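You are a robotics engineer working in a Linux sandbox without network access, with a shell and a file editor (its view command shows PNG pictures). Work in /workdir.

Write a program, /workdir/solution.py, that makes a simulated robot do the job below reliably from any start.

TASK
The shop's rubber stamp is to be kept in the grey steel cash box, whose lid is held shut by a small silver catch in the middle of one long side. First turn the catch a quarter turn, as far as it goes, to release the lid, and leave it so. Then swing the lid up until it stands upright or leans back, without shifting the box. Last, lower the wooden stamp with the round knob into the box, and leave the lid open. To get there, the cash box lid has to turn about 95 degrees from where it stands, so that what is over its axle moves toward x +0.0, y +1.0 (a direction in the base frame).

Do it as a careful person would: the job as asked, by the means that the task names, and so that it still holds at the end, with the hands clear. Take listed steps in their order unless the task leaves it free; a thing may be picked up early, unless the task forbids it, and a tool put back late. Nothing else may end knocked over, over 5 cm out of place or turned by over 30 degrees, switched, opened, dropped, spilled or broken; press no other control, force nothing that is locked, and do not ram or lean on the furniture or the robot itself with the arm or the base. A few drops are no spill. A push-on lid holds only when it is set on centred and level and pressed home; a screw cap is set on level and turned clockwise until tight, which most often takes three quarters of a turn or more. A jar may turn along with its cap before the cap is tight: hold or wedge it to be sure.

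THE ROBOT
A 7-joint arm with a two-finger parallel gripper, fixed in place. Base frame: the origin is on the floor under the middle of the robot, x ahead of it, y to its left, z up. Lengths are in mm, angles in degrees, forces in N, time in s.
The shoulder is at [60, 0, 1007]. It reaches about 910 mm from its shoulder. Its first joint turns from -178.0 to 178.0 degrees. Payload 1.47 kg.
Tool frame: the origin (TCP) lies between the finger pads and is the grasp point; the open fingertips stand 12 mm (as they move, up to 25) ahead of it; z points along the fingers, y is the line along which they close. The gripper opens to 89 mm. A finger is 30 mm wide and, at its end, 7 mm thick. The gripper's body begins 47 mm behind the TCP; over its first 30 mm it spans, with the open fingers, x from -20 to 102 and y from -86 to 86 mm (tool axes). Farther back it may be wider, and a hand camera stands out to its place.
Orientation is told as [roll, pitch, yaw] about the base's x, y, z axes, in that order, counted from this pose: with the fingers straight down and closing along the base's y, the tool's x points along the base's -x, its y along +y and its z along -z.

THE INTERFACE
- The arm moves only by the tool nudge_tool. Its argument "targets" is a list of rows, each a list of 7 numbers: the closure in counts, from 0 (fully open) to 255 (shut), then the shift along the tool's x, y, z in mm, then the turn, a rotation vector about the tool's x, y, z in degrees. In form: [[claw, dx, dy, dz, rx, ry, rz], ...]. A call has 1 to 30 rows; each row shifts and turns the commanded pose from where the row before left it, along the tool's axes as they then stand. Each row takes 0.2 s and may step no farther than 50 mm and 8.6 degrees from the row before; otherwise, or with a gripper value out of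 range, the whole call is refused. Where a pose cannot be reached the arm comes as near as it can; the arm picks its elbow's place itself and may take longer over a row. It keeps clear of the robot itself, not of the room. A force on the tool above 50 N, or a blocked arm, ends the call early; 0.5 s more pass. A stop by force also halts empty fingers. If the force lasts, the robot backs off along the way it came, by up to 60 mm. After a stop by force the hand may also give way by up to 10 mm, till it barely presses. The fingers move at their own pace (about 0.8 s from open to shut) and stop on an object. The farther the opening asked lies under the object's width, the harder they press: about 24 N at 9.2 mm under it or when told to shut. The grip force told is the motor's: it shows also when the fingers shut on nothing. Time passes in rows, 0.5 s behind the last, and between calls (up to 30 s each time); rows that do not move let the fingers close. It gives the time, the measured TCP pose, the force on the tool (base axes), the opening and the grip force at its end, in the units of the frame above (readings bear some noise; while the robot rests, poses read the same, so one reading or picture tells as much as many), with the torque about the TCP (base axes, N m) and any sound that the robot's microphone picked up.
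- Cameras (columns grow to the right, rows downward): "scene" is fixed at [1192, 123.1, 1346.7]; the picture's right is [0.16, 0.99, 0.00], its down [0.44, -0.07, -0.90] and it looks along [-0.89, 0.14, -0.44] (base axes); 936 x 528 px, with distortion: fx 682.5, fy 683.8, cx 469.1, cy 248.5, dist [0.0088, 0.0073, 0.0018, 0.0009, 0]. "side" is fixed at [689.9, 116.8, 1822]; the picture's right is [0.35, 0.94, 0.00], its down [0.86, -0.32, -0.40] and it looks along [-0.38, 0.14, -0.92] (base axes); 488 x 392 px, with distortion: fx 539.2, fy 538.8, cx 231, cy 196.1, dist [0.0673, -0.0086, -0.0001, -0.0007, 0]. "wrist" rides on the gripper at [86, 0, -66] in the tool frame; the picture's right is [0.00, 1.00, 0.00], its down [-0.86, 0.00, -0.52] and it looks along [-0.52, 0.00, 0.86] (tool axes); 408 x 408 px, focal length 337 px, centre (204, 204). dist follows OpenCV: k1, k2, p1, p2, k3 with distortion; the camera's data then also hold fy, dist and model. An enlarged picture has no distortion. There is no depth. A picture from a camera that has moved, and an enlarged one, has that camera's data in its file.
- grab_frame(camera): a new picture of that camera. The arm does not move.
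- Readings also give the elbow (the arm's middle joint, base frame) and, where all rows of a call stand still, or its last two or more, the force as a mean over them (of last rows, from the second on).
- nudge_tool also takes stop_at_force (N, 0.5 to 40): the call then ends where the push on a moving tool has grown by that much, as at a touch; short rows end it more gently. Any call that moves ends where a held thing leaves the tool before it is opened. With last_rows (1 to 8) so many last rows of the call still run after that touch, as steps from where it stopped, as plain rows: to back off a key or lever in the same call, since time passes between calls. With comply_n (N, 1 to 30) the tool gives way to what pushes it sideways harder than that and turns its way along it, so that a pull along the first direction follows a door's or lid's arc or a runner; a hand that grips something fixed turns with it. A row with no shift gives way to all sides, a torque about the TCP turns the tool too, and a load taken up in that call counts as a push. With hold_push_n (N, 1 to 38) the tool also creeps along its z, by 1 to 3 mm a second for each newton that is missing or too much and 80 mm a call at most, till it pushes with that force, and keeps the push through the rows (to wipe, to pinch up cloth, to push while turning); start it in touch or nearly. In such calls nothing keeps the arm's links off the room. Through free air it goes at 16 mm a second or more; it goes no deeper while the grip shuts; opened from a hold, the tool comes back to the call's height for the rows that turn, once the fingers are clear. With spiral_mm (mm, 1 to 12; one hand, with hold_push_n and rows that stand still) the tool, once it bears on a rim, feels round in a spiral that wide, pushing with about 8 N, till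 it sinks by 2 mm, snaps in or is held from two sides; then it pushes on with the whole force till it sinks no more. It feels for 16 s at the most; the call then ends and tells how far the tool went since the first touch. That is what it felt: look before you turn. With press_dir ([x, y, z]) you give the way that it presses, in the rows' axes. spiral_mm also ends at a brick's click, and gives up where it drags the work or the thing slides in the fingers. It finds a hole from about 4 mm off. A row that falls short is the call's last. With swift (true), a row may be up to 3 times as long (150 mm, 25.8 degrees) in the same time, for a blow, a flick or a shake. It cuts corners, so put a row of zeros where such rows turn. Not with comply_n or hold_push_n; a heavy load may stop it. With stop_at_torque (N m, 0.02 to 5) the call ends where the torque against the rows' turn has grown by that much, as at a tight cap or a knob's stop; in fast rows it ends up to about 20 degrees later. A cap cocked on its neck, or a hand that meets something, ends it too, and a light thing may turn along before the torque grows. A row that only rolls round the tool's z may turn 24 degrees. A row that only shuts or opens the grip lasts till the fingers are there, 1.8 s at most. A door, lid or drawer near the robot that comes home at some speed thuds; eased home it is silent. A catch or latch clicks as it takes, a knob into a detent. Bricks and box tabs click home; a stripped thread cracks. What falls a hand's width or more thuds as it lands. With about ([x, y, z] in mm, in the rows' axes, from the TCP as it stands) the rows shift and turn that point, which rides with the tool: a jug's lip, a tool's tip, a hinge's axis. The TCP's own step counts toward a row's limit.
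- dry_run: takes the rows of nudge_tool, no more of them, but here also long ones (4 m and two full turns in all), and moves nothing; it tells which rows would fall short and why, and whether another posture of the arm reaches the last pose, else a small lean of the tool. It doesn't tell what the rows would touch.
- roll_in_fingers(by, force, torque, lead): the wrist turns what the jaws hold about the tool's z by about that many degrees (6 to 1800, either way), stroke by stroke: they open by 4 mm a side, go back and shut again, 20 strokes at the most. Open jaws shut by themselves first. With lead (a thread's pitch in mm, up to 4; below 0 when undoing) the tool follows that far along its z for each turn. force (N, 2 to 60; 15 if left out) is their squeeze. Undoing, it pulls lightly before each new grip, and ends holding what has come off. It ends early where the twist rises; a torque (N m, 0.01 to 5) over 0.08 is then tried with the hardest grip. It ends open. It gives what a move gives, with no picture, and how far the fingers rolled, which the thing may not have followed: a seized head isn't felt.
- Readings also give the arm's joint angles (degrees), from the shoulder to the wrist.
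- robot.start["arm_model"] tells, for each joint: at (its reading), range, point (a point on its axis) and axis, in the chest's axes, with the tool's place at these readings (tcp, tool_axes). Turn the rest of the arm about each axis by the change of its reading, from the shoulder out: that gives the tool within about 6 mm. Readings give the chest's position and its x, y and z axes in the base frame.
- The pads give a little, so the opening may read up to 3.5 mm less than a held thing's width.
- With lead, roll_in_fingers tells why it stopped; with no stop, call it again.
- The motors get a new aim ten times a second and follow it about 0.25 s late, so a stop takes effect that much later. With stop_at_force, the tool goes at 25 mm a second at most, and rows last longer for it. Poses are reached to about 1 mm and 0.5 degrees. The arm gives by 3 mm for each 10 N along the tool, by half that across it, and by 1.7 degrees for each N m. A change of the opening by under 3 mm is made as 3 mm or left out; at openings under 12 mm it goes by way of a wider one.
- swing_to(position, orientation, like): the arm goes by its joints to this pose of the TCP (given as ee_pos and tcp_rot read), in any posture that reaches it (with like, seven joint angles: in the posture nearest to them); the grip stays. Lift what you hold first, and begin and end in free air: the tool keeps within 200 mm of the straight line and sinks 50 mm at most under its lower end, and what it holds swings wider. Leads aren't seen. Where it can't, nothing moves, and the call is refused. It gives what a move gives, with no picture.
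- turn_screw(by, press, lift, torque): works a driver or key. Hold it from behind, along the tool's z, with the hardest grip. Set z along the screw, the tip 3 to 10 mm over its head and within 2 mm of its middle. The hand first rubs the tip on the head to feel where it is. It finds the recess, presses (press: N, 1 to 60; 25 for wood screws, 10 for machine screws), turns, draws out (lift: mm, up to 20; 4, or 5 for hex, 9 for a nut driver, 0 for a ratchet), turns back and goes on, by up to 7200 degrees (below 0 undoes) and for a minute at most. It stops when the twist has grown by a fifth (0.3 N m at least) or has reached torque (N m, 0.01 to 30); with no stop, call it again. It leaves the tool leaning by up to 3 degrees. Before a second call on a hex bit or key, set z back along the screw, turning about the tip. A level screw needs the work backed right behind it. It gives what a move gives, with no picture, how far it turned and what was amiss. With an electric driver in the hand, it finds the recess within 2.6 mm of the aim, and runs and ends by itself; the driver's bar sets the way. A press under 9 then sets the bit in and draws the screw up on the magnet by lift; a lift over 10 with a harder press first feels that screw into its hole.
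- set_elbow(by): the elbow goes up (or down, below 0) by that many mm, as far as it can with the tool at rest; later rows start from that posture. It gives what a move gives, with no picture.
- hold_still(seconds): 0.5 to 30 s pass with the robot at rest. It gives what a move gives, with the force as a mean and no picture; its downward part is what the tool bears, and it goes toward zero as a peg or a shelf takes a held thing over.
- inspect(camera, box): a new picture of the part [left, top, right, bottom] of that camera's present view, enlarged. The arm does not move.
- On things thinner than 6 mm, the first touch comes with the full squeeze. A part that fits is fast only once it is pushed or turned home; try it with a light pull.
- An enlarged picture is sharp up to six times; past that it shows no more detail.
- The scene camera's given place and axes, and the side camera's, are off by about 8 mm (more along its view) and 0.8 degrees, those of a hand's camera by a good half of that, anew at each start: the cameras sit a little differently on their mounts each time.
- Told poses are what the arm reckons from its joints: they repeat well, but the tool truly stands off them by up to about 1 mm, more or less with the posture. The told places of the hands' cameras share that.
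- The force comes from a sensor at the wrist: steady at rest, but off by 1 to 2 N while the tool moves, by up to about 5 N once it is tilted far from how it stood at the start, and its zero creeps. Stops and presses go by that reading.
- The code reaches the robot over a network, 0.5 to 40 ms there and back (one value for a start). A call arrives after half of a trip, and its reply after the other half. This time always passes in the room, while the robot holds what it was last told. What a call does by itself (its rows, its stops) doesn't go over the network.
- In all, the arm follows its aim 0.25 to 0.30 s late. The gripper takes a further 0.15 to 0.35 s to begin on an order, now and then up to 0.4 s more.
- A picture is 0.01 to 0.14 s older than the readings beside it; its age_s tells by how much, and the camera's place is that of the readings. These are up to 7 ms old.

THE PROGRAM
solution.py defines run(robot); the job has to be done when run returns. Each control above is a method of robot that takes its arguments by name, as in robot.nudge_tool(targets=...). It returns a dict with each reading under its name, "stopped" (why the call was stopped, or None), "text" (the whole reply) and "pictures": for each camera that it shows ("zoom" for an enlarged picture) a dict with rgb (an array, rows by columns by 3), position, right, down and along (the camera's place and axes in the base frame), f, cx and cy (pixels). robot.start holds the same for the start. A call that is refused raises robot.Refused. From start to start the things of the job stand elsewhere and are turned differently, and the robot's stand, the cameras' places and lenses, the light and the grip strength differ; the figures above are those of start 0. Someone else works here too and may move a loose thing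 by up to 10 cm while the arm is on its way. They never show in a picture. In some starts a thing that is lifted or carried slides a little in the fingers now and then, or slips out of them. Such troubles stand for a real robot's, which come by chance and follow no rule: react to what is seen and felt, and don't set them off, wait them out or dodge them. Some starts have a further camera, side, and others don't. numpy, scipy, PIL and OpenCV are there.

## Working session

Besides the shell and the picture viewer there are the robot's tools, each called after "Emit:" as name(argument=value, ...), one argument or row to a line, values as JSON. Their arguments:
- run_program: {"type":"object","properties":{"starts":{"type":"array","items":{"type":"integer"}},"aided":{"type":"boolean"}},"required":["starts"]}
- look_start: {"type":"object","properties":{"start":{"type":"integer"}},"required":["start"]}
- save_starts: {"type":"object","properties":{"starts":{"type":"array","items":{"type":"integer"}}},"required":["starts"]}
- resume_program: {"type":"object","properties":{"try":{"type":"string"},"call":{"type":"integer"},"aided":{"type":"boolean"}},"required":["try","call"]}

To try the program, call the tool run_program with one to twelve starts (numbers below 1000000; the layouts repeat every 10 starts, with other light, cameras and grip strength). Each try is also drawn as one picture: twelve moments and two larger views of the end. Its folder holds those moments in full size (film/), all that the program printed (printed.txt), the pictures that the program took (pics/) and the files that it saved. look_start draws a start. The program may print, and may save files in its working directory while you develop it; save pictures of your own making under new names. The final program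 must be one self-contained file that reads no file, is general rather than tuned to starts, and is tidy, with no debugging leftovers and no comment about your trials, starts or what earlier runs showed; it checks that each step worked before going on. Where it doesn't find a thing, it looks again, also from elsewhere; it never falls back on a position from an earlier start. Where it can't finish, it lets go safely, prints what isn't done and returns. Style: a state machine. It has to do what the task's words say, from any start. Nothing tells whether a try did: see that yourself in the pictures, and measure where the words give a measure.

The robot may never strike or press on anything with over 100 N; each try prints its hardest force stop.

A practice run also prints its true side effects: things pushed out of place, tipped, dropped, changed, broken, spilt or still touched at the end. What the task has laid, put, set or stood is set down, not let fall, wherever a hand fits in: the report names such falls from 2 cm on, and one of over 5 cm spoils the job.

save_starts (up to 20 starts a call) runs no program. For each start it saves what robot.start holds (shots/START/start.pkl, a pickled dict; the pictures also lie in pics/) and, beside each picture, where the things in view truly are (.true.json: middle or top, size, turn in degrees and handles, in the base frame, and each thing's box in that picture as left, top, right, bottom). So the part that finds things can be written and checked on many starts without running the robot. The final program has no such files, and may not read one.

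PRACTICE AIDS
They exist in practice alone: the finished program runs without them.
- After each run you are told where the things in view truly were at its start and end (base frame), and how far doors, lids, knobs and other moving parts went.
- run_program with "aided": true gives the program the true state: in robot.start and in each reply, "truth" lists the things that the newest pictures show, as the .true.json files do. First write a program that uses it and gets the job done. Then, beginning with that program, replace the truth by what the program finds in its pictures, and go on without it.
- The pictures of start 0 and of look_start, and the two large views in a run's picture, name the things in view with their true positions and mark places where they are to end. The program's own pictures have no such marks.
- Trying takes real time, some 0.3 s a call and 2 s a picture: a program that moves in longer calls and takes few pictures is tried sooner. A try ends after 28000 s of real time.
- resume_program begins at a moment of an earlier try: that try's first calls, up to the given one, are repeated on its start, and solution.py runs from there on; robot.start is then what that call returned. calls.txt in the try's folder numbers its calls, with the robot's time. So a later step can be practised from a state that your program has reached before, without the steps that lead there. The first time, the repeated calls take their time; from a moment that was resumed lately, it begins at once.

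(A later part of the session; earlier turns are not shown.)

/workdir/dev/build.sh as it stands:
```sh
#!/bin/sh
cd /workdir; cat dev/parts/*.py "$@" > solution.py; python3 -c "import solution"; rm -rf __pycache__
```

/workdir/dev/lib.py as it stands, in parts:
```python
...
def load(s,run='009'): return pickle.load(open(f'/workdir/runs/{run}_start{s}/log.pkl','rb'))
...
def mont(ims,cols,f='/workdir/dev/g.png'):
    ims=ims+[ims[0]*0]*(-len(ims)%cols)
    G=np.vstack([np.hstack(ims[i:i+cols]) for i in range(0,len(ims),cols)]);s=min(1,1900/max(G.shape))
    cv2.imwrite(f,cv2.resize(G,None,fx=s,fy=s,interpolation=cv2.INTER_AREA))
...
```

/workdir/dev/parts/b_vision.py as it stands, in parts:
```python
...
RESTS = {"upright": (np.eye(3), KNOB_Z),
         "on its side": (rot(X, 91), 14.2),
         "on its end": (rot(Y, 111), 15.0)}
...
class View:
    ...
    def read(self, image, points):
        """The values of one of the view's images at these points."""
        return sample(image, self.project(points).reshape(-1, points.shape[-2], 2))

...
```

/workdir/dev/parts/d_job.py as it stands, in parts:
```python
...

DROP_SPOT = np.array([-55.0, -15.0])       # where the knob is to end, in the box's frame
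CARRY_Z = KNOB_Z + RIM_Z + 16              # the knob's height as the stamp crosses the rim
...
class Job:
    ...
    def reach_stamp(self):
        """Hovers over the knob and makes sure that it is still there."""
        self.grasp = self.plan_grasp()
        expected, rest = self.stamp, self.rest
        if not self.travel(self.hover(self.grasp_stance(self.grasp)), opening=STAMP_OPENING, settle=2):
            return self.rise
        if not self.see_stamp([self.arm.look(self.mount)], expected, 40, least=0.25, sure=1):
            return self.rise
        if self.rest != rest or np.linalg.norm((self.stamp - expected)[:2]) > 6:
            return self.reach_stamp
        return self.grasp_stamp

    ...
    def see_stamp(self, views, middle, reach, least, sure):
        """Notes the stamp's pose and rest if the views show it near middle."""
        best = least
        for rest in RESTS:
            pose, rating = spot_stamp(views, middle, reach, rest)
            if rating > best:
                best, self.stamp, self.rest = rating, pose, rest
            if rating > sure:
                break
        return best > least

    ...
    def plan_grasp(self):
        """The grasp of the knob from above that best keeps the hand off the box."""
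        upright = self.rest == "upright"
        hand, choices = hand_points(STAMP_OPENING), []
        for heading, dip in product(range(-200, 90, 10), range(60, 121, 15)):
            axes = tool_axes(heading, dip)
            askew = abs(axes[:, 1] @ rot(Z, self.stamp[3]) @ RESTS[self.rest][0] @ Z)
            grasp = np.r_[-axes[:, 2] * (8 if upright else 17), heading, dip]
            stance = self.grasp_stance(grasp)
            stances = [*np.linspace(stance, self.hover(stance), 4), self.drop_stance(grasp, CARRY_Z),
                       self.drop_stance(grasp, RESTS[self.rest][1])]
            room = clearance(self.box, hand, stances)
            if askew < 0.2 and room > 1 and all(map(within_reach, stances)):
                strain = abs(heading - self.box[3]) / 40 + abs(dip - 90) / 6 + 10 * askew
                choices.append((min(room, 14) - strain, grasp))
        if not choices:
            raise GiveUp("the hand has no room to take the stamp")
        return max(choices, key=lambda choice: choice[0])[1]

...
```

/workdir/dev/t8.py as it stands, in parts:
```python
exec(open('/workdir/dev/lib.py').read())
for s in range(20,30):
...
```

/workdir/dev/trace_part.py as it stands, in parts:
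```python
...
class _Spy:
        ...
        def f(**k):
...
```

View /workdir/runs/010_start22/film.png

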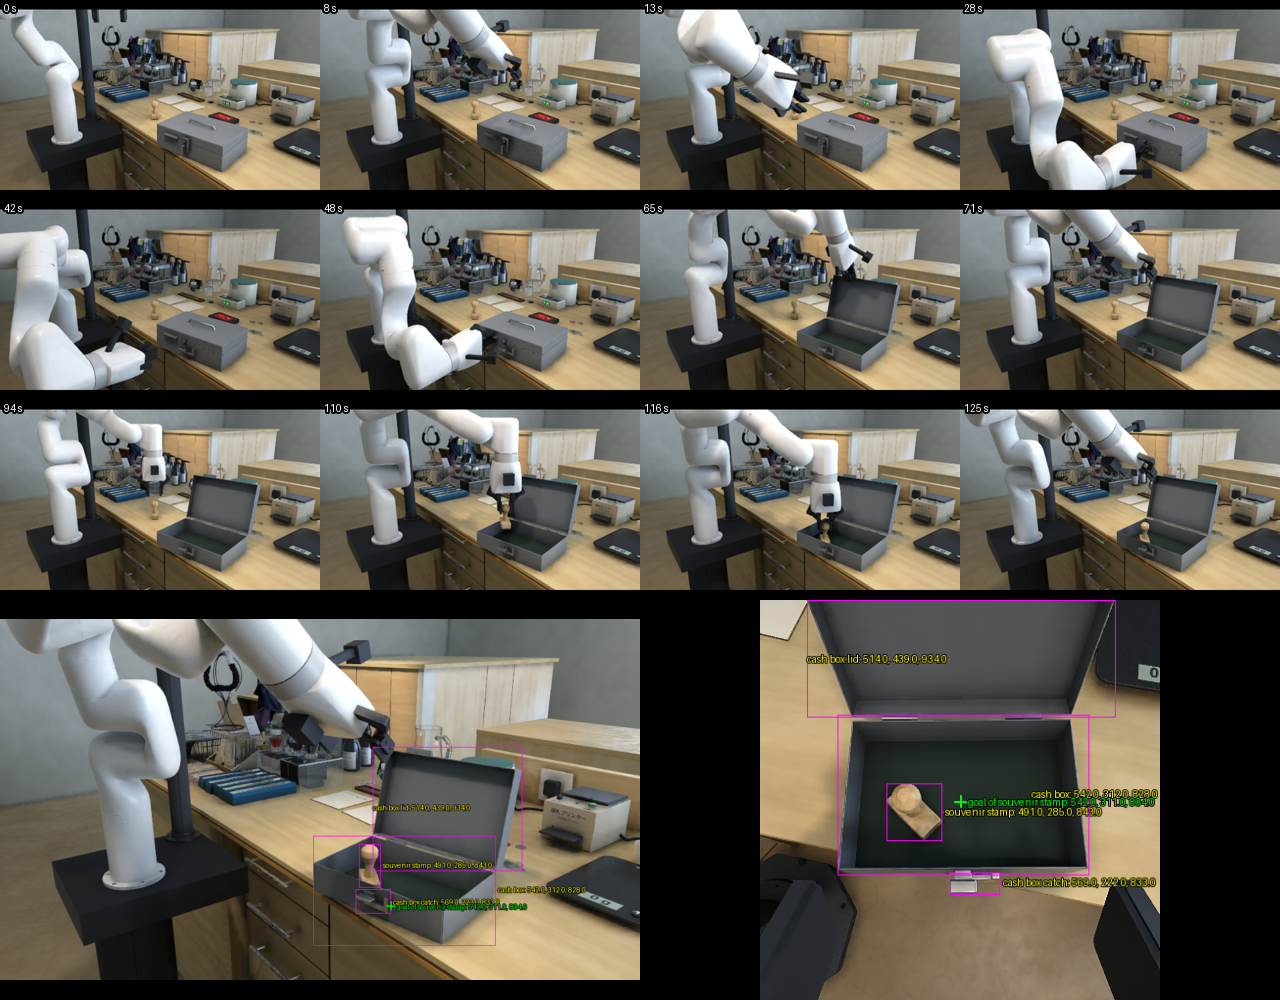

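```bash
cd /workdir && python3 - <<'E'
p='dev/parts/d_job.py';s=open(p).read()
s=s.replace("DROP_SPOT = np.array([-55.0, -15.0])  ","DROP_SPOT = np.array([-12.0, -5.0])   ")
s=s.replace("abs(heading - self.box[3]) / 40","abs(heading - self.box[3] + 40) / 40")
s=s.replace("least=0.25, sure=1)","least=0.25, sure=0.36)")
s=s.replace("        for rest in RESTS:\n            pose, rating = spot_stamp","        for rest in sorted(RESTS, key=lambda rest: rest != self.rest):\n            pose, rating = spot_stamp")
open(p,'w').write(s)
E
dev/build.sh dev/trace_part.py
cat > dev/sum.py <<'E'
import sys,re,glob
for d in sorted(glob.glob(f'/workdir/runs/{sys.argv[1]}_*'),key=lambda d:int(d.split('start')[1])):
    T=open(d+'/trace.txt').read()
    g=lambda n:re.findall(n+r'.*?-> \(.*,([-\d.]+)\)',T)
    Q=[list(map(int,q.split(','))) for q in re.findall(r' q\[(.*?)\]',T)]
    F=max(sum(float(x)**2 for x in f.split(','))**.5 for f in re.findall(r' F\[(.*?)\]',T))
    print(d.split('start')[1],'box',*[x[1:] for x in g('spot_box')],'| ag',min(re.findall(r'agreement  -> ([\d.]+)',T)),'| catch',*re.findall(r'catch_angle  -> (\S+)',T),'| lid',*re.findall(r'lid_angle  -> \((\d+)\.00,0(\S+)\)',T)[0],'| st',*[x[1:] for x in g('spot_stamp')],'| gr',*re.findall(r'plan_grasp  -> \[.*?, .*?, .*?, (.*?)\]',T),'| q7',min(q[6] for q in Q),'q1',min(q[0] for q in Q),'F',round(F,1),*set(re.findall(r"\['.*'\]",T)))
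E
```

```text
(no output)
```

Emit:
run_program(
  starts=[30,31,32,33,34,35,36,37,38,39],
)

```text
start 30: the program ran to its end; ended at 120 s after 57 calls; force stops 0; side effects: none; picture: runs/011_start30/film.png
truly, at the start (base frame, mm): cash box catch middle [563.0, 307.0, 844.0], turned to 0.0 degrees (shut 0.0, open 90.0); cash box lid middle [558.0, 397.0, 876.0], turned to -0.0 degrees (shut 0.0, open 105.0); souvenir stamp middle [339.0, 395.0, 839.0], turned 29.0 degrees
truly, at the end (base frame, mm): cash box catch middle [569.0, 306.0, 833.0], turned to 90.0 degrees (shut 0.0, open 90.0); cash box lid middle [559.0, 530.0, 934.0], turned to 105.0 degrees (shut 0.0, open 105.0); souvenir stamp middle [550.0, 395.0, 843.0], turned 28.0 degrees; cash box top [561.0, 400.0, 804.0], turned 0.0 degrees; cash box middle [561.0, 401.0, 828.0], turned 0.0 degrees; ink pad lid middle [475.0, 612.0, 815.0], turned to -0.0 degrees (shut 0.0, open 120.0); ink pad middle [475.0, 615.0, 806.0], turned 0.0 degrees
truly, parts that move: cash box catch turns from 0 (shut) to 90 (open) degrees: 0 at the start, 0 to 90 on the way, 90 at the end; cash box lid turns from 0 (shut) to 105 (open) degrees: -0 at the start, -0 to 105 on the way, 105 at the end; ink pad lid turns from 0 (shut) to 120 (open) degrees: -0 at the start, -0 to -0 on the way, -0 at the end; cupboard door turns from 0 (shut) to 108 (open) degrees: 0 at the start, 0 to 0 on the way, 0 at the end; parcel scale tare button slides from 0 (shut) to 2 (open) mm: -0 at the start, -0 to -0 on the way, -0 at the end; bath start key slides from 0 (shut) to 3 (open) mm: -0 at the start, -0 to -0 on the way, -0 at the end; printer power switch slides from 0 (shut) to 10 (open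) mm: 0 at the start, 0 to 0 on the way, 0 at the end; bath timer dial turns from 0 (shut) to 180 (open) degrees: 0 at the start, 0 to 0 on the way, 0 at the end
Done: the catch is turned, the lid is open and the stamp is in the box.

start 31: the program ran to its end; ended at 121 s after 57 calls; force stops 0; side effects: none; picture: runs/011_start31/film.png
truly, at the start (base frame, mm): cash box catch middle [513.0, 257.0, 844.0], turned to 0.0 degrees (shut 0.0, open 90.0); cash box lid middle [508.0, 347.0, 876.0], turned to -0.0 degrees (shut 0.0, open 105.0); souvenir stamp middle [246.0, 286.0, 839.0], turned 49.0 degrees
truly, at the end (base frame, mm): cash box catch middle [518.0, 257.0, 833.0], turned to 90.0 degrees (shut 0.0, open 90.0); cash box lid middle [509.0, 480.0, 934.0], turned to 105.0 degrees (shut 0.0, open 105.0); souvenir stamp middle [497.0, 343.0, 843.0], turned 49.0 degrees; cash box top [510.0, 350.0, 804.0], turned 0.0 degrees; cash box middle [510.0, 351.0, 828.0], turned 0.0 degrees; ink pad lid middle [425.0, 562.0, 815.0], turned to -0.0 degrees (shut 0.0, open 120.0); ink pad middle [425.0, 565.0, 806.0], turned 0.0 degrees
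truly, parts that move: cash box catch turns from 0 (shut) to 90 (open) degrees: 0 at the start, 0 to 90 on the way, 90 at the end; cash box lid turns from 0 (shut) to 105 (open) degrees: -0 at the start, -0 to 105 on the way, 105 at the end; ink pad lid turns from 0 (shut) to 120 (open) degrees: -0 at the start, -0 to -0 on the way, -0 at the end; cupboard door turns from 0 (shut) to 108 (open) degrees: 0 at the start, 0 to 0 on the way, 0 at the end; parcel scale tare button slides from 0 (shut) to 2 (open) mm: -0 at the start, -0 to -0 on the way, -0 at the end; bath start key slides from 0 (shut) to 3 (open) mm: -0 at the start, -0 to -0 on the way, -0 at the end; printer power switch slides from 0 (shut) to 10 (open) mm: 0 at the start, 0 to 0 on the way, 0 at the end; bath timer dial turns from 0 (shut) to 180 (open) degrees: 0 at the start, 0 to 0 on the way, 0 at the end
Done: the catch is turned, the lid is open and the stamp is in the box.

start 32: the program ran to its end; ended at 120 s after 57 calls; force stops 0; side effects: none; picture: runs/011_start32/film.png
truly, at the start (base frame, mm): cash box catch middle [566.0, 221.0, 844.0], turned to 0.0 degrees (shut 0.0, open 90.0); cash box lid middle [542.0, 309.0, 876.0], turned to -0.0 degrees (shut 0.0, open 105.0); souvenir stamp middle [212.0, 351.0, 839.0], turned -33.0 degrees
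truly, at the end (base frame, mm): cash box catch middle [570.0, 222.0, 833.0], turned to 90.0 degrees (shut 0.0, open 90.0); cash box lid middle [514.0, 439.0, 934.0], turned to 105.0 degrees (shut 0.0, open 105.0); souvenir stamp middle [533.0, 305.0, 843.0], turned -34.0 degrees; cash box top [543.0, 312.0, 804.0], turned 12.0 degrees; cash box middle [543.0, 313.0, 828.0], turned 12.0 degrees
truly, parts that move: cash box catch turns from 0 (shut) to 90 (open) degrees: 0 at the start, 0 to 90 on the way, 90 at the end; cash box lid turns from 0 (shut) to 105 (open) degrees: -0 at the start, -0 to 105 on the way, 105 at the end; cupboard door turns from 0 (shut) to 108 (open) degrees: 0 at the start, 0 to 0 on the way, 0 at the end; ink pad lid turns from 0 (shut) to 120 (open) degrees: -0 at the start, -0 to -0 on the way, -0 at the end; parcel scale tare button slides from 0 (shut) to 2 (open) mm: -0 at the start, -0 to -0 on the way, -0 at the end; bath start key slides from 0 (shut) to 3 (open) mm: -0 at the start, -0 to -0 on the way, -0 at the end; printer power switch slides from 0 (shut) to 10 (open) mm: 0 at the start, 0 to 0 on the way, 0 at the end; bath timer dial turns from 0 (shut) to 180 (open) degrees: 0 at the start, 0 to 0 on the way, 0 at the end
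Done: the catch is turned, the lid is open and the stamp is in the box.

start 33: the program ran to its end; ended at 284 s after 97 calls; force stops 0; side effects: none; picture: runs/011_start33/film.png
truly, at the start (base frame, mm): cash box catch middle [590.0, 286.0, 844.0], turned to 0.0 degrees (shut 0.0, open 90.0); cash box lid middle [586.0, 376.0, 876.0], turned to -0.0 degrees (shut 0.0, open 105.0); souvenir stamp middle [329.0, 339.0, 839.0], turned 131.0 degrees
truly, at the end (base frame, mm): cash box catch middle [595.0, 286.0, 833.0], turned to 90.0 degrees (shut 0.0, open 90.0); cash box lid middle [588.0, 509.0, 934.0], turned to 105.0 degrees (shut 0.0, open 105.0); souvenir stamp middle [596.0, 381.0, 819.0], turned 107.0 degrees; cash box top [588.0, 379.0, 804.0], turned -1.0 degrees; cash box middle [588.0, 380.0, 828.0], turned -1.0 degrees
truly, parts that move: cash box catch turns from 0 (shut) to 90 (open) degrees: 0 at the start, 0 to 90 on the way, 90 at the end; cash box lid turns from 0 (shut) to 105 (open) degrees: -0 at the start, -0 to 105 on the way, 105 at the end; cupboard door turns from 0 (shut) to 108 (open) degrees: 0 at the start, 0 to 0 on the way, 0 at the end; ink pad lid turns from 0 (shut) to 120 (open) degrees: -0 at the start, -0 to -0 on the way, -0 at the end; parcel scale tare button slides from 0 (shut) to 2 (open) mm: -0 at the start, -0 to -0 on the way, -0 at the end; printer power switch slides from 0 (shut) to 10 (open) mm: 0 at the start, 0 to 0 on the way, 0 at the end; bath start key slides from 0 (shut) to 3 (open) mm: -0 at the start, -0 to -0 on the way, -0 at the end; print key slides from 0 (shut) to 3 (open) mm: -0 at the start, -0 to -0 on the way, -0 at the end
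Done: the catch is turned, the lid is open and the stamp is in the box.
find_box check_box survey_box check_catch turn_catch check_catch open_lid check_box find_stamp reach_stamp grasp_stamp carry_stamp rise check_box find_stamp reach_stamp grasp_stamp carry_stamp rise check_box find_stamp reach_stamp grasp_stamp release rise check_box find_stamp reach_stamp grasp_stamp carry_stamp set_down release rise check_box

start 34: the program ran to its end; ended at 121 s after 57 calls; force stops 0; side effects: none; picture: runs/011_start34/film.png
truly, at the start (base frame, mm): cash box catch middle [553.0, 266.0, 844.0], turned to 0.0 degrees (shut 0.0, open 90.0); cash box lid middle [560.0, 356.0, 876.0], turned to -0.0 degrees (shut 0.0, open 105.0); souvenir stamp middle [270.0, 440.0, 839.0], turned -29.0 degrees
truly, at the end (base frame, mm): cash box catch middle [558.0, 265.0, 833.0], turned to 90.0 degrees (shut 0.0, open 90.0); cash box lid middle [578.0, 489.0, 934.0], turned to 105.0 degrees (shut 0.0, open 105.0); souvenir stamp middle [553.0, 359.0, 843.0], turned -28.0 degrees; cash box top [562.0, 359.0, 804.0], turned -7.0 degrees; cash box middle [563.0, 360.0, 828.0], turned -7.0 degrees
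truly, parts that move: cash box catch turns from 0 (shut) to 90 (open) degrees: 0 at the start, 0 to 90 on the way, 90 at the end; cash box lid turns from 0 (shut) to 105 (open) degrees: -0 at the start, -0 to 105 on the way, 105 at the end; cupboard door turns from 0 (shut) to 108 (open) degrees: 0 at the start, 0 to 0 on the way, 0 at the end; ink pad lid turns from 0 (shut) to 120 (open) degrees: -0 at the start, -0 to -0 on the way, -0 at the end; bath start key slides from 0 (shut) to 3 (open) mm: -0 at the start, -0 to -0 on the way, -0 at the end; printer power switch slides from 0 (shut) to 10 (open) mm: 0 at the start, 0 to 0 on the way, 0 at the end; bath timer dial turns from 0 (shut) to 180 (open) degrees: 0 at the start, 0 to 0 on the way, 0 at the end; print key slides from 0 (shut) to 3 (open) mm: -0 at the start, -0 to -0 on the way, -0 at the end
Done: the catch is turned, the lid is open and the stamp is in the box.

start 35: the program ran to its end; ended at 116 s after 58 calls; force stops 0; side effects: none; picture: runs/011_start35/film.png
truly, at the start (base frame, mm): cash box catch middle [617.0, 294.0, 844.0], turned to 0.0 degrees (shut 0.0, open 90.0); cash box lid middle [629.0, 384.0, 876.0], turned to -0.0 degrees (shut 0.0, open 105.0); souvenir stamp middle [375.0, 332.0, 839.0], turned 84.0 degrees
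truly, at the end (base frame, mm): cash box catch middle [623.0, 293.0, 833.0], turned to 90.0 degrees (shut 0.0, open 90.0); cash box lid middle [654.0, 514.0, 934.0], turned to 105.0 degrees (shut 0.0, open 105.0); souvenir stamp middle [618.0, 385.0, 843.0], turned 83.0 degrees; cash box top [632.0, 386.0, 804.0], turned -10.0 degrees; cash box middle [632.0, 387.0, 828.0], turned -10.0 degrees; ink pad lid middle [525.0, 612.0, 815.0], turned to -0.0 degrees (shut 0.0, open 120.0)
truly, parts that move: cash box catch turns from 0 (shut) to 90 (open) degrees: 0 at the start, 0 to 90 on the way, 90 at the end; cash box lid turns from 0 (shut) to 105 (open) degrees: -0 at the start, -0 to 105 on the way, 105 at the end; ink pad lid turns from 0 (shut) to 120 (open) degrees: -0 at the start, -0 to -0 on the way, -0 at the end; cupboard door turns from 0 (shut) to 108 (open) degrees: 0 at the start, 0 to 0 on the way, 0 at the end; parcel scale tare button slides from 0 (shut) to 2 (open) mm: -0 at the start, -0 to -0 on the way, -0 at the end; bath start key slides from 0 (shut) to 3 (open) mm: -0 at the start, -0 to -0 on the way, -0 at the end; printer power switch slides from 0 (shut) to 10 (open) mm: 0 at the start, 0 to 0 on the way, 0 at the end; print key slides from 0 (shut) to 3 (open) mm: -0 at the start, -0 to -0 on the way, -0 at the end
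Done: the catch is turned, the lid is open and the stamp is in the box.

start 36: the program ran to its end; ended at 119 s after 57 calls; force stops 0; side effects: none; picture: runs/011_start36/film.png
truly, at the start (base frame, mm): cash box catch middle [563.0, 257.0, 844.0], turned to 0.0 degrees (shut 0.0, open 90.0); cash box lid middle [558.0, 347.0, 876.0], turned to -0.0 degrees (shut 0.0, open 105.0); souvenir stamp middle [343.0, 319.0, 839.0], turned 11.0 degrees
truly, at the end (base frame, mm): cash box catch middle [569.0, 257.0, 833.0], turned to 90.0 degrees (shut 0.0, open 90.0); cash box lid middle [559.0, 480.0, 934.0], turned to 105.0 degrees (shut 0.0, open 105.0); souvenir stamp middle [548.0, 344.0, 843.0], turned 11.0 degrees; cash box top [561.0, 350.0, 804.0], turned 0.0 degrees; cash box middle [561.0, 351.0, 828.0], turned 0.0 degrees; ink pad lid middle [475.0, 562.0, 815.0], turned to -0.0 degrees (shut 0.0, open 120.0); ink pad middle [475.0, 565.0, 806.0], turned 0.0 degrees
truly, parts that move: cash box catch turns from 0 (shut) to 90 (open) degrees: 0 at the start, 0 to 90 on the way, 90 at the end; cash box lid turns from 0 (shut) to 105 (open) degrees: -0 at the start, -0 to 105 on the way, 105 at the end; ink pad lid turns from 0 (shut) to 120 (open) degrees: -0 at the start, -0 to -0 on the way, -0 at the end; cupboard door turns from 0 (shut) to 108 (open) degrees: 0 at the start, 0 to 0 on the way, 0 at the end; parcel scale tare button slides from 0 (shut) to 2 (open) mm: -0 at the start, -0 to -0 on the way, -0 at the end; bath start key slides from 0 (shut) to 3 (open) mm: -0 at the start, -0 to -0 on the way, -0 at the end; bath timer dial turns from 0 (shut) to 180 (open) degrees: 0 at the start, 0 to 0 on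 the way, 0 at the end; bath lid turns from 0 (shut) to 105 (open) degrees: -0 at the start, -0 to -0 on the way, -0 at the end
Done: the catch is turned, the lid is open and the stamp is in the box.

start 37: the program ran to its end; ended at 116 s after 57 calls; force stops 0; side effects: none; picture: runs/011_start37/film.png
truly, at the start (base frame, mm): cash box catch middle [468.0, 368.0, 844.0], turned to 0.0 degrees (shut 0.0, open 90.0); cash box lid middle [473.0, 458.0, 876.0], turned to -0.0 degrees (shut 0.0, open 105.0); souvenir stamp middle [219.0, 460.0, 839.0], turned -17.0 degrees; glass pen middle [-106.0, 508.0, 829.0], turned 0.0 degrees
truly, at the end (base frame, mm): cash box catch middle [472.0, 367.0, 833.0], turned to 90.0 degrees (shut 0.0, open 90.0); cash box lid middle [488.0, 591.0, 934.0], turned to 105.0 degrees (shut 0.0, open 105.0); souvenir stamp middle [461.0, 459.0, 843.0], turned -17.0 degrees; cash box top [474.0, 461.0, 804.0], turned -7.0 degrees; cash box middle [475.0, 462.0, 828.0], turned -7.0 degrees; ink pad lid middle [425.0, 662.0, 815.0], turned to -0.0 degrees (shut 0.0, open 120.0); ink pad middle [425.0, 665.0, 806.0], turned 0.0 degrees
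truly, parts that move: cash box catch turns from 0 (shut) to 90 (open) degrees: 0 at the start, 0 to 90 on the way, 90 at the end; cash box lid turns from 0 (shut) to 105 (open) degrees: -0 at the start, -0 to 105 on the way, 105 at the end; ink pad lid turns from 0 (shut) to 120 (open) degrees: -0 at the start, -0 to -0 on the way, -0 at the end; cupboard door turns from 0 (shut) to 108 (open) degrees: 0 at the start, 0 to 0 on the way, 0 at the end; top stock unit drawer slides from 0 (shut) to 515 (open) mm: 0 at the start, 0 to 0 on the way, 0 at the end; bath start key slides from 0 (shut) to 3 (open) mm: -0 at the start, -0 to -0 on the way, -0 at the end; bath timer dial turns from 0 (shut) to 180 (open) degrees: 0 at the start, 0 to 0 on the way, 0 at the end; printer power switch slides from 0 (shut) to 10 (open) mm: 0 at the start, 0 to 0 on the way, 0 at the end
Done: the catch is turned, the lid is open and the stamp is in the box.

start 38: the program ran to its end; ended at 119 s after 57 calls; force stops 0; side effects: none; picture: runs/011_start38/film.png
truly, at the start (base frame, mm): cash box catch middle [519.0, 305.0, 844.0], turned to 0.0 degrees (shut 0.0, open 90.0); cash box lid middle [539.0, 394.0, 876.0], turned to -0.0 degrees (shut 0.0, open 105.0); souvenir stamp middle [312.0, 356.0, 839.0], turned -10.0 degrees
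truly, at the end (base frame, mm): cash box catch middle [524.0, 304.0, 833.0], turned to 90.0 degrees (shut 0.0, open 90.0); cash box lid middle [575.0, 522.0, 934.0], turned to 105.0 degrees (shut 0.0, open 105.0); souvenir stamp middle [526.0, 393.0, 843.0], turned -10.0 degrees; cash box top [541.0, 396.0, 804.0], turned -15.0 degrees; cash box middle [542.0, 397.0, 828.0], turned -15.0 degrees; ink pad lid middle [475.0, 612.0, 815.0], turned to -0.0 degrees (shut 0.0, open 120.0); ink pad middle [475.0, 615.0, 806.0], turned 0.0 degrees
truly, parts that move: cash box catch turns from 0 (shut) to 90 (open) degrees: 0 at the start, 0 to 90 on the way, 90 at the end; cash box lid turns from 0 (shut) to 105 (open) degrees: -0 at the start, -0 to 105 on the way, 105 at the end; ink pad lid turns from 0 (shut) to 120 (open) degrees: -0 at the start, -0 to -0 on the way, -0 at the end; cupboard door turns from 0 (shut) to 108 (open) degrees: 0 at the start, 0 to 0 on the way, 0 at the end; top stock unit drawer slides from 0 (shut) to 515 (open) mm: 0 at the start, 0 to 0 on the way, 0 at the end; bath start key slides from 0 (shut) to 3 (open) mm: -0 at the start, -0 to -0 on the way, -0 at the end; bath timer dial turns from 0 (shut) to 180 (open) degrees: 0 at the start, 0 to 0 on the way, 0 at the end; printer power switch slides from 0 (shut) to 10 (open) mm: 0 at the start, 0 to 0 on the way, 0 at the end
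Done: the catch is turned, the lid is open and the stamp is in the box.

start 39: the program ran to its end; ended at 119 s after 59 calls; force stops 0; side effects: none; picture: runs/011_start39/film.png
truly, at the start (base frame, mm): cash box catch middle [563.0, 257.0, 844.0], turned to 0.0 degrees (shut 0.0, open 90.0); cash box lid middle [558.0, 347.0, 876.0], turned to -0.0 degrees (shut 0.0, open 105.0); souvenir stamp middle [260.0, 286.0, 839.0], turned -104.0 degrees
truly, at the end (base frame, mm): cash box catch middle [568.0, 256.0, 833.0], turned to 90.0 degrees (shut 0.0, open 90.0); cash box lid middle [559.0, 480.0, 934.0], turned to 105.0 degrees (shut 0.0, open 105.0); souvenir stamp middle [548.0, 345.0, 843.0], turned -104.0 degrees; cash box top [560.0, 350.0, 804.0], turned 0.0 degrees; cash box middle [560.0, 351.0, 828.0], turned 0.0 degrees; ink pad lid middle [475.0, 562.0, 815.0], turned to -0.0 degrees (shut 0.0, open 120.0); ink pad middle [475.0, 565.0, 806.0], turned 0.0 degrees
truly, parts that move: cash box catch turns from 0 (shut) to 90 (open) degrees: 0 at the start, 0 to 90 on the way, 90 at the end; cash box lid turns from 0 (shut) to 105 (open) degrees: -0 at the start, -0 to 105 on the way, 105 at the end; ink pad lid turns from 0 (shut) to 120 (open) degrees: -0 at the start, -0 to -0 on the way, -0 at the end; cupboard door turns from 0 (shut) to 108 (open) degrees: 0 at the start, 0 to 0 on the way, 0 at the end; bath start key slides from 0 (shut) to 3 (open) mm: -0 at the start, -0 to -0 on the way, -0 at the end; printer power switch slides from 0 (shut) to 10 (open) mm: 0 at the start, 0 to 0 on the way, 0 at the end; bath timer dial turns from 0 (shut) to 180 (open) degrees: 0 at the start, 0 to 0 on the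 way, 0 at the end; print key slides from 0 (shut) to 3 (open) mm: -0 at the start, -0 to -0 on the way, -0 at the end
Done: the catch is turned, the lid is open and the stamp is in the box.
find_box check_box check_box survey_box check_catch turn_catch check_catch open_lid check_box find_stamp reach_stamp grasp_stamp carry_stamp set_down release rise check_box
```

```bash
cd /workdir && python3 dev/sum.py 011
```

```text
30 box .81 .68 .48 .72 .52 .66 .42 .64 .42 .65 | ag 0.89 | catch (0,0.44) (87,0.47) | lid 105 .26 | st .48 .52 | gr -60.0, 90.0 | q7 -154 q1 -45 F 4.0
31 box .74 .74 .58 .72 .51 .69 .38 .57 .37 .54 | ag 0.88 | catch (0,0.37) (90,0.40) | lid 106 .27 | st .38 .43 | gr -60.0, 90.0 | q7 -159 q1 -74 F 2.7
32 box .84 .73 .50 .74 .48 .75 .41 .63 .39 .62 | ag 0.91 | catch (0,0.41) (90,0.47) | lid 104 .25 | st .52 .47 | gr -50.0, 90.0 | q7 -146 q1 -43 F 3.2
33 box .84 .76 .49 .74 .49 .56 .40 .58 .40 .58 .40 .58 .40 .57 .39 .57 | ag 0.88 | catch (3,0.44) (90,0.41) | lid 103 .30 | st .34 .17 .26 .46 .26 .45 .42 .43 .41 .51 .40 | gr -60.0, 90.0 -70.0, 90.0 -70.0, 90.0 -70.0, 90.0 | q7 -151 q1 -141 F 4.3
34 box .85 .68 .40 .68 .44 .65 .45 .69 .45 .68 | ag 0.90 | catch (3,0.39) (90,0.42) | lid 105 .28 | st .49 .36 | gr -70.0, 90.0 | q7 -159 q1 -20 F 3.2
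35 box .81 .70 .52 .70 .48 .65 .39 .56 .40 .59 | ag 0.90 | catch (3,0.45) (90,0.47) | lid 103 .25 | st .51 .49 | gr -70.0, 90.0 | q7 -153 q1 -124 F 6.7
36 box .85 .73 .56 .72 .52 .67 .43 .63 .43 .62 | ag 0.86 | catch (0,0.44) (90,0.48) | lid 105 .28 | st .44 .50 | gr -60.0, 90.0 | q7 -153 q1 -113 F 4.5
37 box .66 .70 .64 .67 .48 .56 .40 .56 .39 .52 | ag 0.89 | catch (3,0.42) (90,0.44) | lid 105 .29 | st .43 .38 | gr -70.0, 90.0 | q7 -167 q1 -9 F 3.2
38 box .89 .71 .55 .72 .51 .65 .41 .60 .40 .60 | ag 0.90 | catch (3,0.42) (90,0.47) | lid 105 .27 | st .39 .44 | gr -80.0, 90.0 | q7 -168 q1 -75 F 3.2
39 box .83 .74 .51 .74 .48 .72 .46 .55 .44 .61 .44 .61 | ag 0.91 | catch (0,0.44) (90,0.43) | lid 103 .26 | st .51 .43 | gr -60.0, 90.0 | q7 -154 q1 -63 F 2.5
```

```bash
cd /workdir && sed -n '/STATE grasp_stamp/,$p' runs/011_start33/trace.txt | grep -v "spot_box\|lid_angle" | sed 's/ T\[[^]]*\]//' | cut -c1-170; cat > dev/pics.py <<'E'
exec(open('/workdir/dev/lib.py').read())
L=load(sys.argv[2],sys.argv[1]);I=eval(sys.argv[3]);ims=[]
for i in I:
    if i>=len(L): break
    im=cv2.resize(L[i]['pic']['rgb'][...,::-1].copy(),(408,408));cv2.putText(im,str(i),(4,18),0,.6,(0,255,255),2);ims.append(im)
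mont(ims,int(sys.argv[4]) if len(sys.argv)>4 else 4)
E
python3 dev/pics.py 011 33 "range(13,25)"
```

```text
STATE grasp_stamp  {}
    t114.9 nudge 12 [328.2, 337.5, 873.7] [-0.2, -0.2, -150.1] F[0.6, -0.4, 0.2] w46.0 q[-41, -22, 90, 132, 29, 52, 0]  
    t116.7 nudge 3 [328.1, 337.5, 873.7] [-0.2, -0.2, -150.1] F[0.0, 0.0, 0.5] w28.5 q[-41, -22, 90, 132, 29, 52, 0]  
STATE carry_stamp  {}
    t119.1 nudge 16 [454.3, 355.4, 943.3] [-0.2, -0.4, -150.1] F[-0.2, -0.6, 0.0] w0.0 q[-80, -30, 110, 103, 30, 69, -9] stopped in row 10: the held thing left the tool; 
STATE rise  {}
    t119.9 nudge 1 [454.3, 355.5, 943.3] [-0.2, -0.2, -150.1] F[0.0, -0.1, 0.2] w0.0 q[-79, -30, 110, 103, 30, 69, -9]  
    t123.0 nudge 12 [585.8, 253.6, 1080.2] [0.2, 48.1, -90.1] F[-0.9, -0.1, 1.8] w0.0 q[-54, 33, 82, 100, 14, 55, -76]  
STATE check_box  {}
    t125.2 nudge 3 [585.3, 253.8, 1080.2] [0.2, 48.1, -90.1] F[0.0, -0.4, 1.8] w88.9 q[-54, 33, 82, 101, 14, 55, -76]  
    pic 13
  look_inside  -> (True,False) 0.0s
STATE find_stamp  {}
    t130.8 nudge 15 [381.2, 155.3, 1075.5] [0.1, 59.8, -110.0] F[-0.3, 0.2, 1.3] w88.9 q[-130, 63, 139, 160, 17, 36, -65]  
    pic 14
    t133.2 nudge 9 [454.3, 247.5, 1095.4] [-0.1, 40.2, -90.0] F[-0.3, -0.2, 1.4] w88.9 q[-101, 27, 128, 122, 18, 57, -71]  
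    pic 15
  spot_stamp upright -> ([374.6, 289.7, 800.3, 0.0],0.26) 5.1s
  spot_stamp on its side -> ([341.3, 327.1, 800.3, 287.8],0.45) 12.3s
STATE reach_stamp  {}
  plan_grasp  -> [-0.0, -0.0, 17.0, -70.0, 90.0] 0.2s
    t155.0 nudge 15 [340.8, 327.4, 924.8] [0.0, 0.4, -160.0] F[0.0, -0.4, 0.2] w46.0 q[-99, 5, 149, 130, -4, 55, 32]  
    pic 16
  spot_stamp on its side -> ([340.1, 327.4, 800.3, 286.7],0.42) 1.8s
STATE grasp_stamp  {}
    t161.4 nudge 20 [339.8, 328.0, 830.9] [0.0, 0.3, -159.9] F[0.0, -0.2, 0.3] w46.0 q[-96, -6, 145, 136, 5, 39, 26]  
    t163.2 nudge 3 [339.7, 327.9, 830.9] [0.0, 0.3, -159.9] F[0.0, -0.5, 0.3] w28.9 q[-96, -6, 145, 136, 5, 39, 26]  
STATE carry_stamp  {}
    t164.7 nudge 20 [346.4, 328.7, 897.0] [0.0, 0.4, -159.9] F[-0.5, -0.2, 0.4] w0.0 q[-93, 2, 142, 131, -2, 50, 30] stopped in row 5: the held thing left the tool; the c
STATE rise  {}
    t165.8 nudge 3 [346.3, 328.4, 930.4] [0.0, 0.4, -159.9] F[-0.2, -0.4, 0.2] w0.0 q[-92, 6, 142, 128, -4, 56, 32]  
    t169.7 nudge 16 [585.5, 253.6, 1079.9] [-0.1, 48.0, -90.2] F[-0.3, 0.0, 1.9] w0.0 q[-55, 42, 88, 101, 1, 54, -68]  
STATE check_box  {}
    t171.9 nudge 3 [585.4, 253.8, 1080.1] [0.0, 48.0, -90.2] F[-0.5, -0.3, 1.8] w88.9 q[-55, 42, 88, 101, 1, 54, -68]  
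    pic 17
  look_inside  -> (True,False) 0.0s
STATE find_stamp  {}
    t177.8 nudge 13 [505.6, 101.3, 1018.4] [-0.2, 75.0, -55.1] F[1.3, 0.8, 3.7] w88.9 q[-62, 72, 85, 89, 2, 97, -97]  
    pic 18
    t180.8 nudge 12 [382.4, 126.7, 1119.1] [-0.2, 54.8, -80.2] F[-0.2, -0.1, 2.3] w88.9 q[-108, 58, 124, 130, 8, 72, -76]  
    pic 19
  spot_stamp on its side -> ([318.4, 320.4, 800.3, 286.7],0.43) 16.5s
STATE reach_stamp  {}
  plan_grasp  -> [-0.0, -0.0, 17.0, -70.0, 90.0] 0.2s
    t202.3 nudge 18 [318.5, 320.3, 924.2] [-0.1, -0.1, -160.1] F[-0.4, -0.4, 0.2] w46.0 q[-102, 9, 153, 133, -5, 55, 35]  
    pic 20
  spot_stamp on its side -> ([317.3, 320.5, 800.3, 286.7],0.41) 2.1s
STATE grasp_stamp  {}
    t209.1 nudge 20 [317.2, 320.4, 830.5] [-0.1, -0.2, -160.0] F[-0.2, -0.5, -0.1] w46.0 q[-98, -2, 149, 140, 2, 38, 30]  
    t211.1 nudge 3 [317.3, 320.3, 831.1] [-0.1, -0.2, -160.0] F[0.0, -0.2, 0.5] w0.0 q[-98, -2, 149, 140, 2, 39, 30]  
STATE release  {}
    t212.8 nudge 3 [317.2, 320.3, 831.1] [-0.1, -0.2, -160.0] F[-0.1, -0.3, 0.3] w46.0 q[-98, -2, 149, 140, 2, 39, 30]  
    t214.6 nudge 6 [316.9, 319.9, 890.9] [-0.1, -0.2, -160.1] F[-0.4, -0.2, 0.1] w46.0 q[-96, 6, 147, 136, -4, 49, 34]  
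STATE rise  {}
    t215.7 nudge 3 [317.3, 320.3, 930.4] [-0.1, -0.2, -160.1] F[-0.2, -0.4, 0.3] w46.0 q[-94, 10, 147, 132, -7, 56, 36]  
    t220.5 nudge 17 [584.5, 253.5, 1080.0] [0.0, 48.1, -90.2] F[-0.3, -0.3, 1.8] w46.0 q[-56, 43, 89, 101, 0, 54, -67]  
STATE check_box  {}
    t223.0 nudge 3 [585.2, 253.2, 1079.6] [0.0, 48.1, -90.2] F[-0.5, -0.2, 2.1] w88.5 q[-56, 43, 88, 101, 0, 54, -67]  
    pic 21
  look_inside  -> (True,False) 0.0s
STATE find_stamp  {}
    t228.4 nudge 14 [476.3, 93.4, 1018.0] [0.7, 75.2, -54.4] F[1.2, 1.0, 3.7] w88.5 q[-68, 72, 87, 98, 2, 95, -97]  
    pic 22
    t231.4 nudge 12 [353.1, 118.5, 1119.1] [0.0, 55.2, -80.1] F[-0.1, 0.0, 2.4] w88.5 q[-114, 61, 127, 135, 8, 74, -75]  
    pic 23
  spot_stamp on its side -> ([301.7, 376.2, 800.3, 287.8],0.51) 15.2s
STATE reach_stamp  {}
  plan_grasp  -> [-0.0, -0.0, 17.0, -70.0, 90.0] 0.2s
    t251.9 nudge 20 [301.5, 376.3, 923.5] [-0.2, 0.1, -160.1] F[-0.4, -0.2, 0.3] w45.6 q[-98, 2, 155, 126, -1, 55, 38]  
    pic 24
  spot_stamp on its side -> ([303.4, 378.5, 800.3, 286.7],0.40) 1.9s
STATE grasp_stamp  {}
    t258.4 nudge 20 [303.4, 378.8, 830.7] [-0.2, 0.1, -160.0] F[-0.2, -0.2, 0.0] w45.6 q[-95, -9, 152, 132, 7, 40, 32]  
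    t260.7 nudge 3 [303.4, 378.9, 830.8] [-0.2, 0.1, -160.0] F[-0.4, -0.1, 0.3] w28.9 q[-95, -9, 152, 132, 7, 40, 32]  
STATE carry_stamp  {}
    t265.5 nudge 21 [574.6, 374.0, 951.1] [-0.3, 0.0, -160.0] F[-0.5, -0.4, -0.2] w28.9 q[-122, -39, 145, 71, 22, 76, 5]  
STATE set_down  {}
    t270.4 nudge 22 [574.0, 374.4, 845.8] [-0.2, 0.0, -160.1] F[-0.3, -0.2, -0.3] w28.9 q[-121, -44, 147, 81, 26, 63, 2]  
    t274.0 nudge 23 [574.5, 374.6, 834.4] [-0.2, 0.0, -160.1] F[-0.4, -0.6, 0.4] w28.9 q[-121, -45, 147, 81, 26, 62, 2] stopped in row 15: the force on the tool changed b
  lower  -> True 0.0s
STATE release  {}
    t275.8 nudge 3 [574.5, 374.6, 834.5] [-0.2, 0.0, -160.1] F[-0.3, -0.5, -0.2] w46.0 q[-121, -45, 147, 81, 26, 62, 2]  
    t277.5 nudge 6 [574.1, 373.8, 894.2] [-0.2, 0.0, -160.1] F[-0.2, -0.2, -0.2] w46.0 q[-119, -42, 144, 77, 25, 69, 2]  
STATE rise  {}
    t278.7 nudge 3 [574.1, 373.5, 930.3] [-0.2, 0.0, -160.1] F[-0.8, -0.3, -0.2] w46.0 q[-120, -40, 144, 74, 23, 74, 4]  
    t282.1 nudge 14 [585.1, 253.5, 1080.9] [0.4, 48.1, -90.0] F[-0.7, 0.1, 1.3] w46.0 q[-141, -12, 147, 97, 57, 75, -100]  
STATE check_box  {}
    t283.8 nudge 3 [585.1, 253.4, 1080.9] [0.3, 48.1, -90.0] F[-0.6, -0.5, 1.3] w88.9 q[-141, -12, 147, 97, 57, 75, -100]  
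    pic 25
  look_inside  -> (True,True) 0.0s
```

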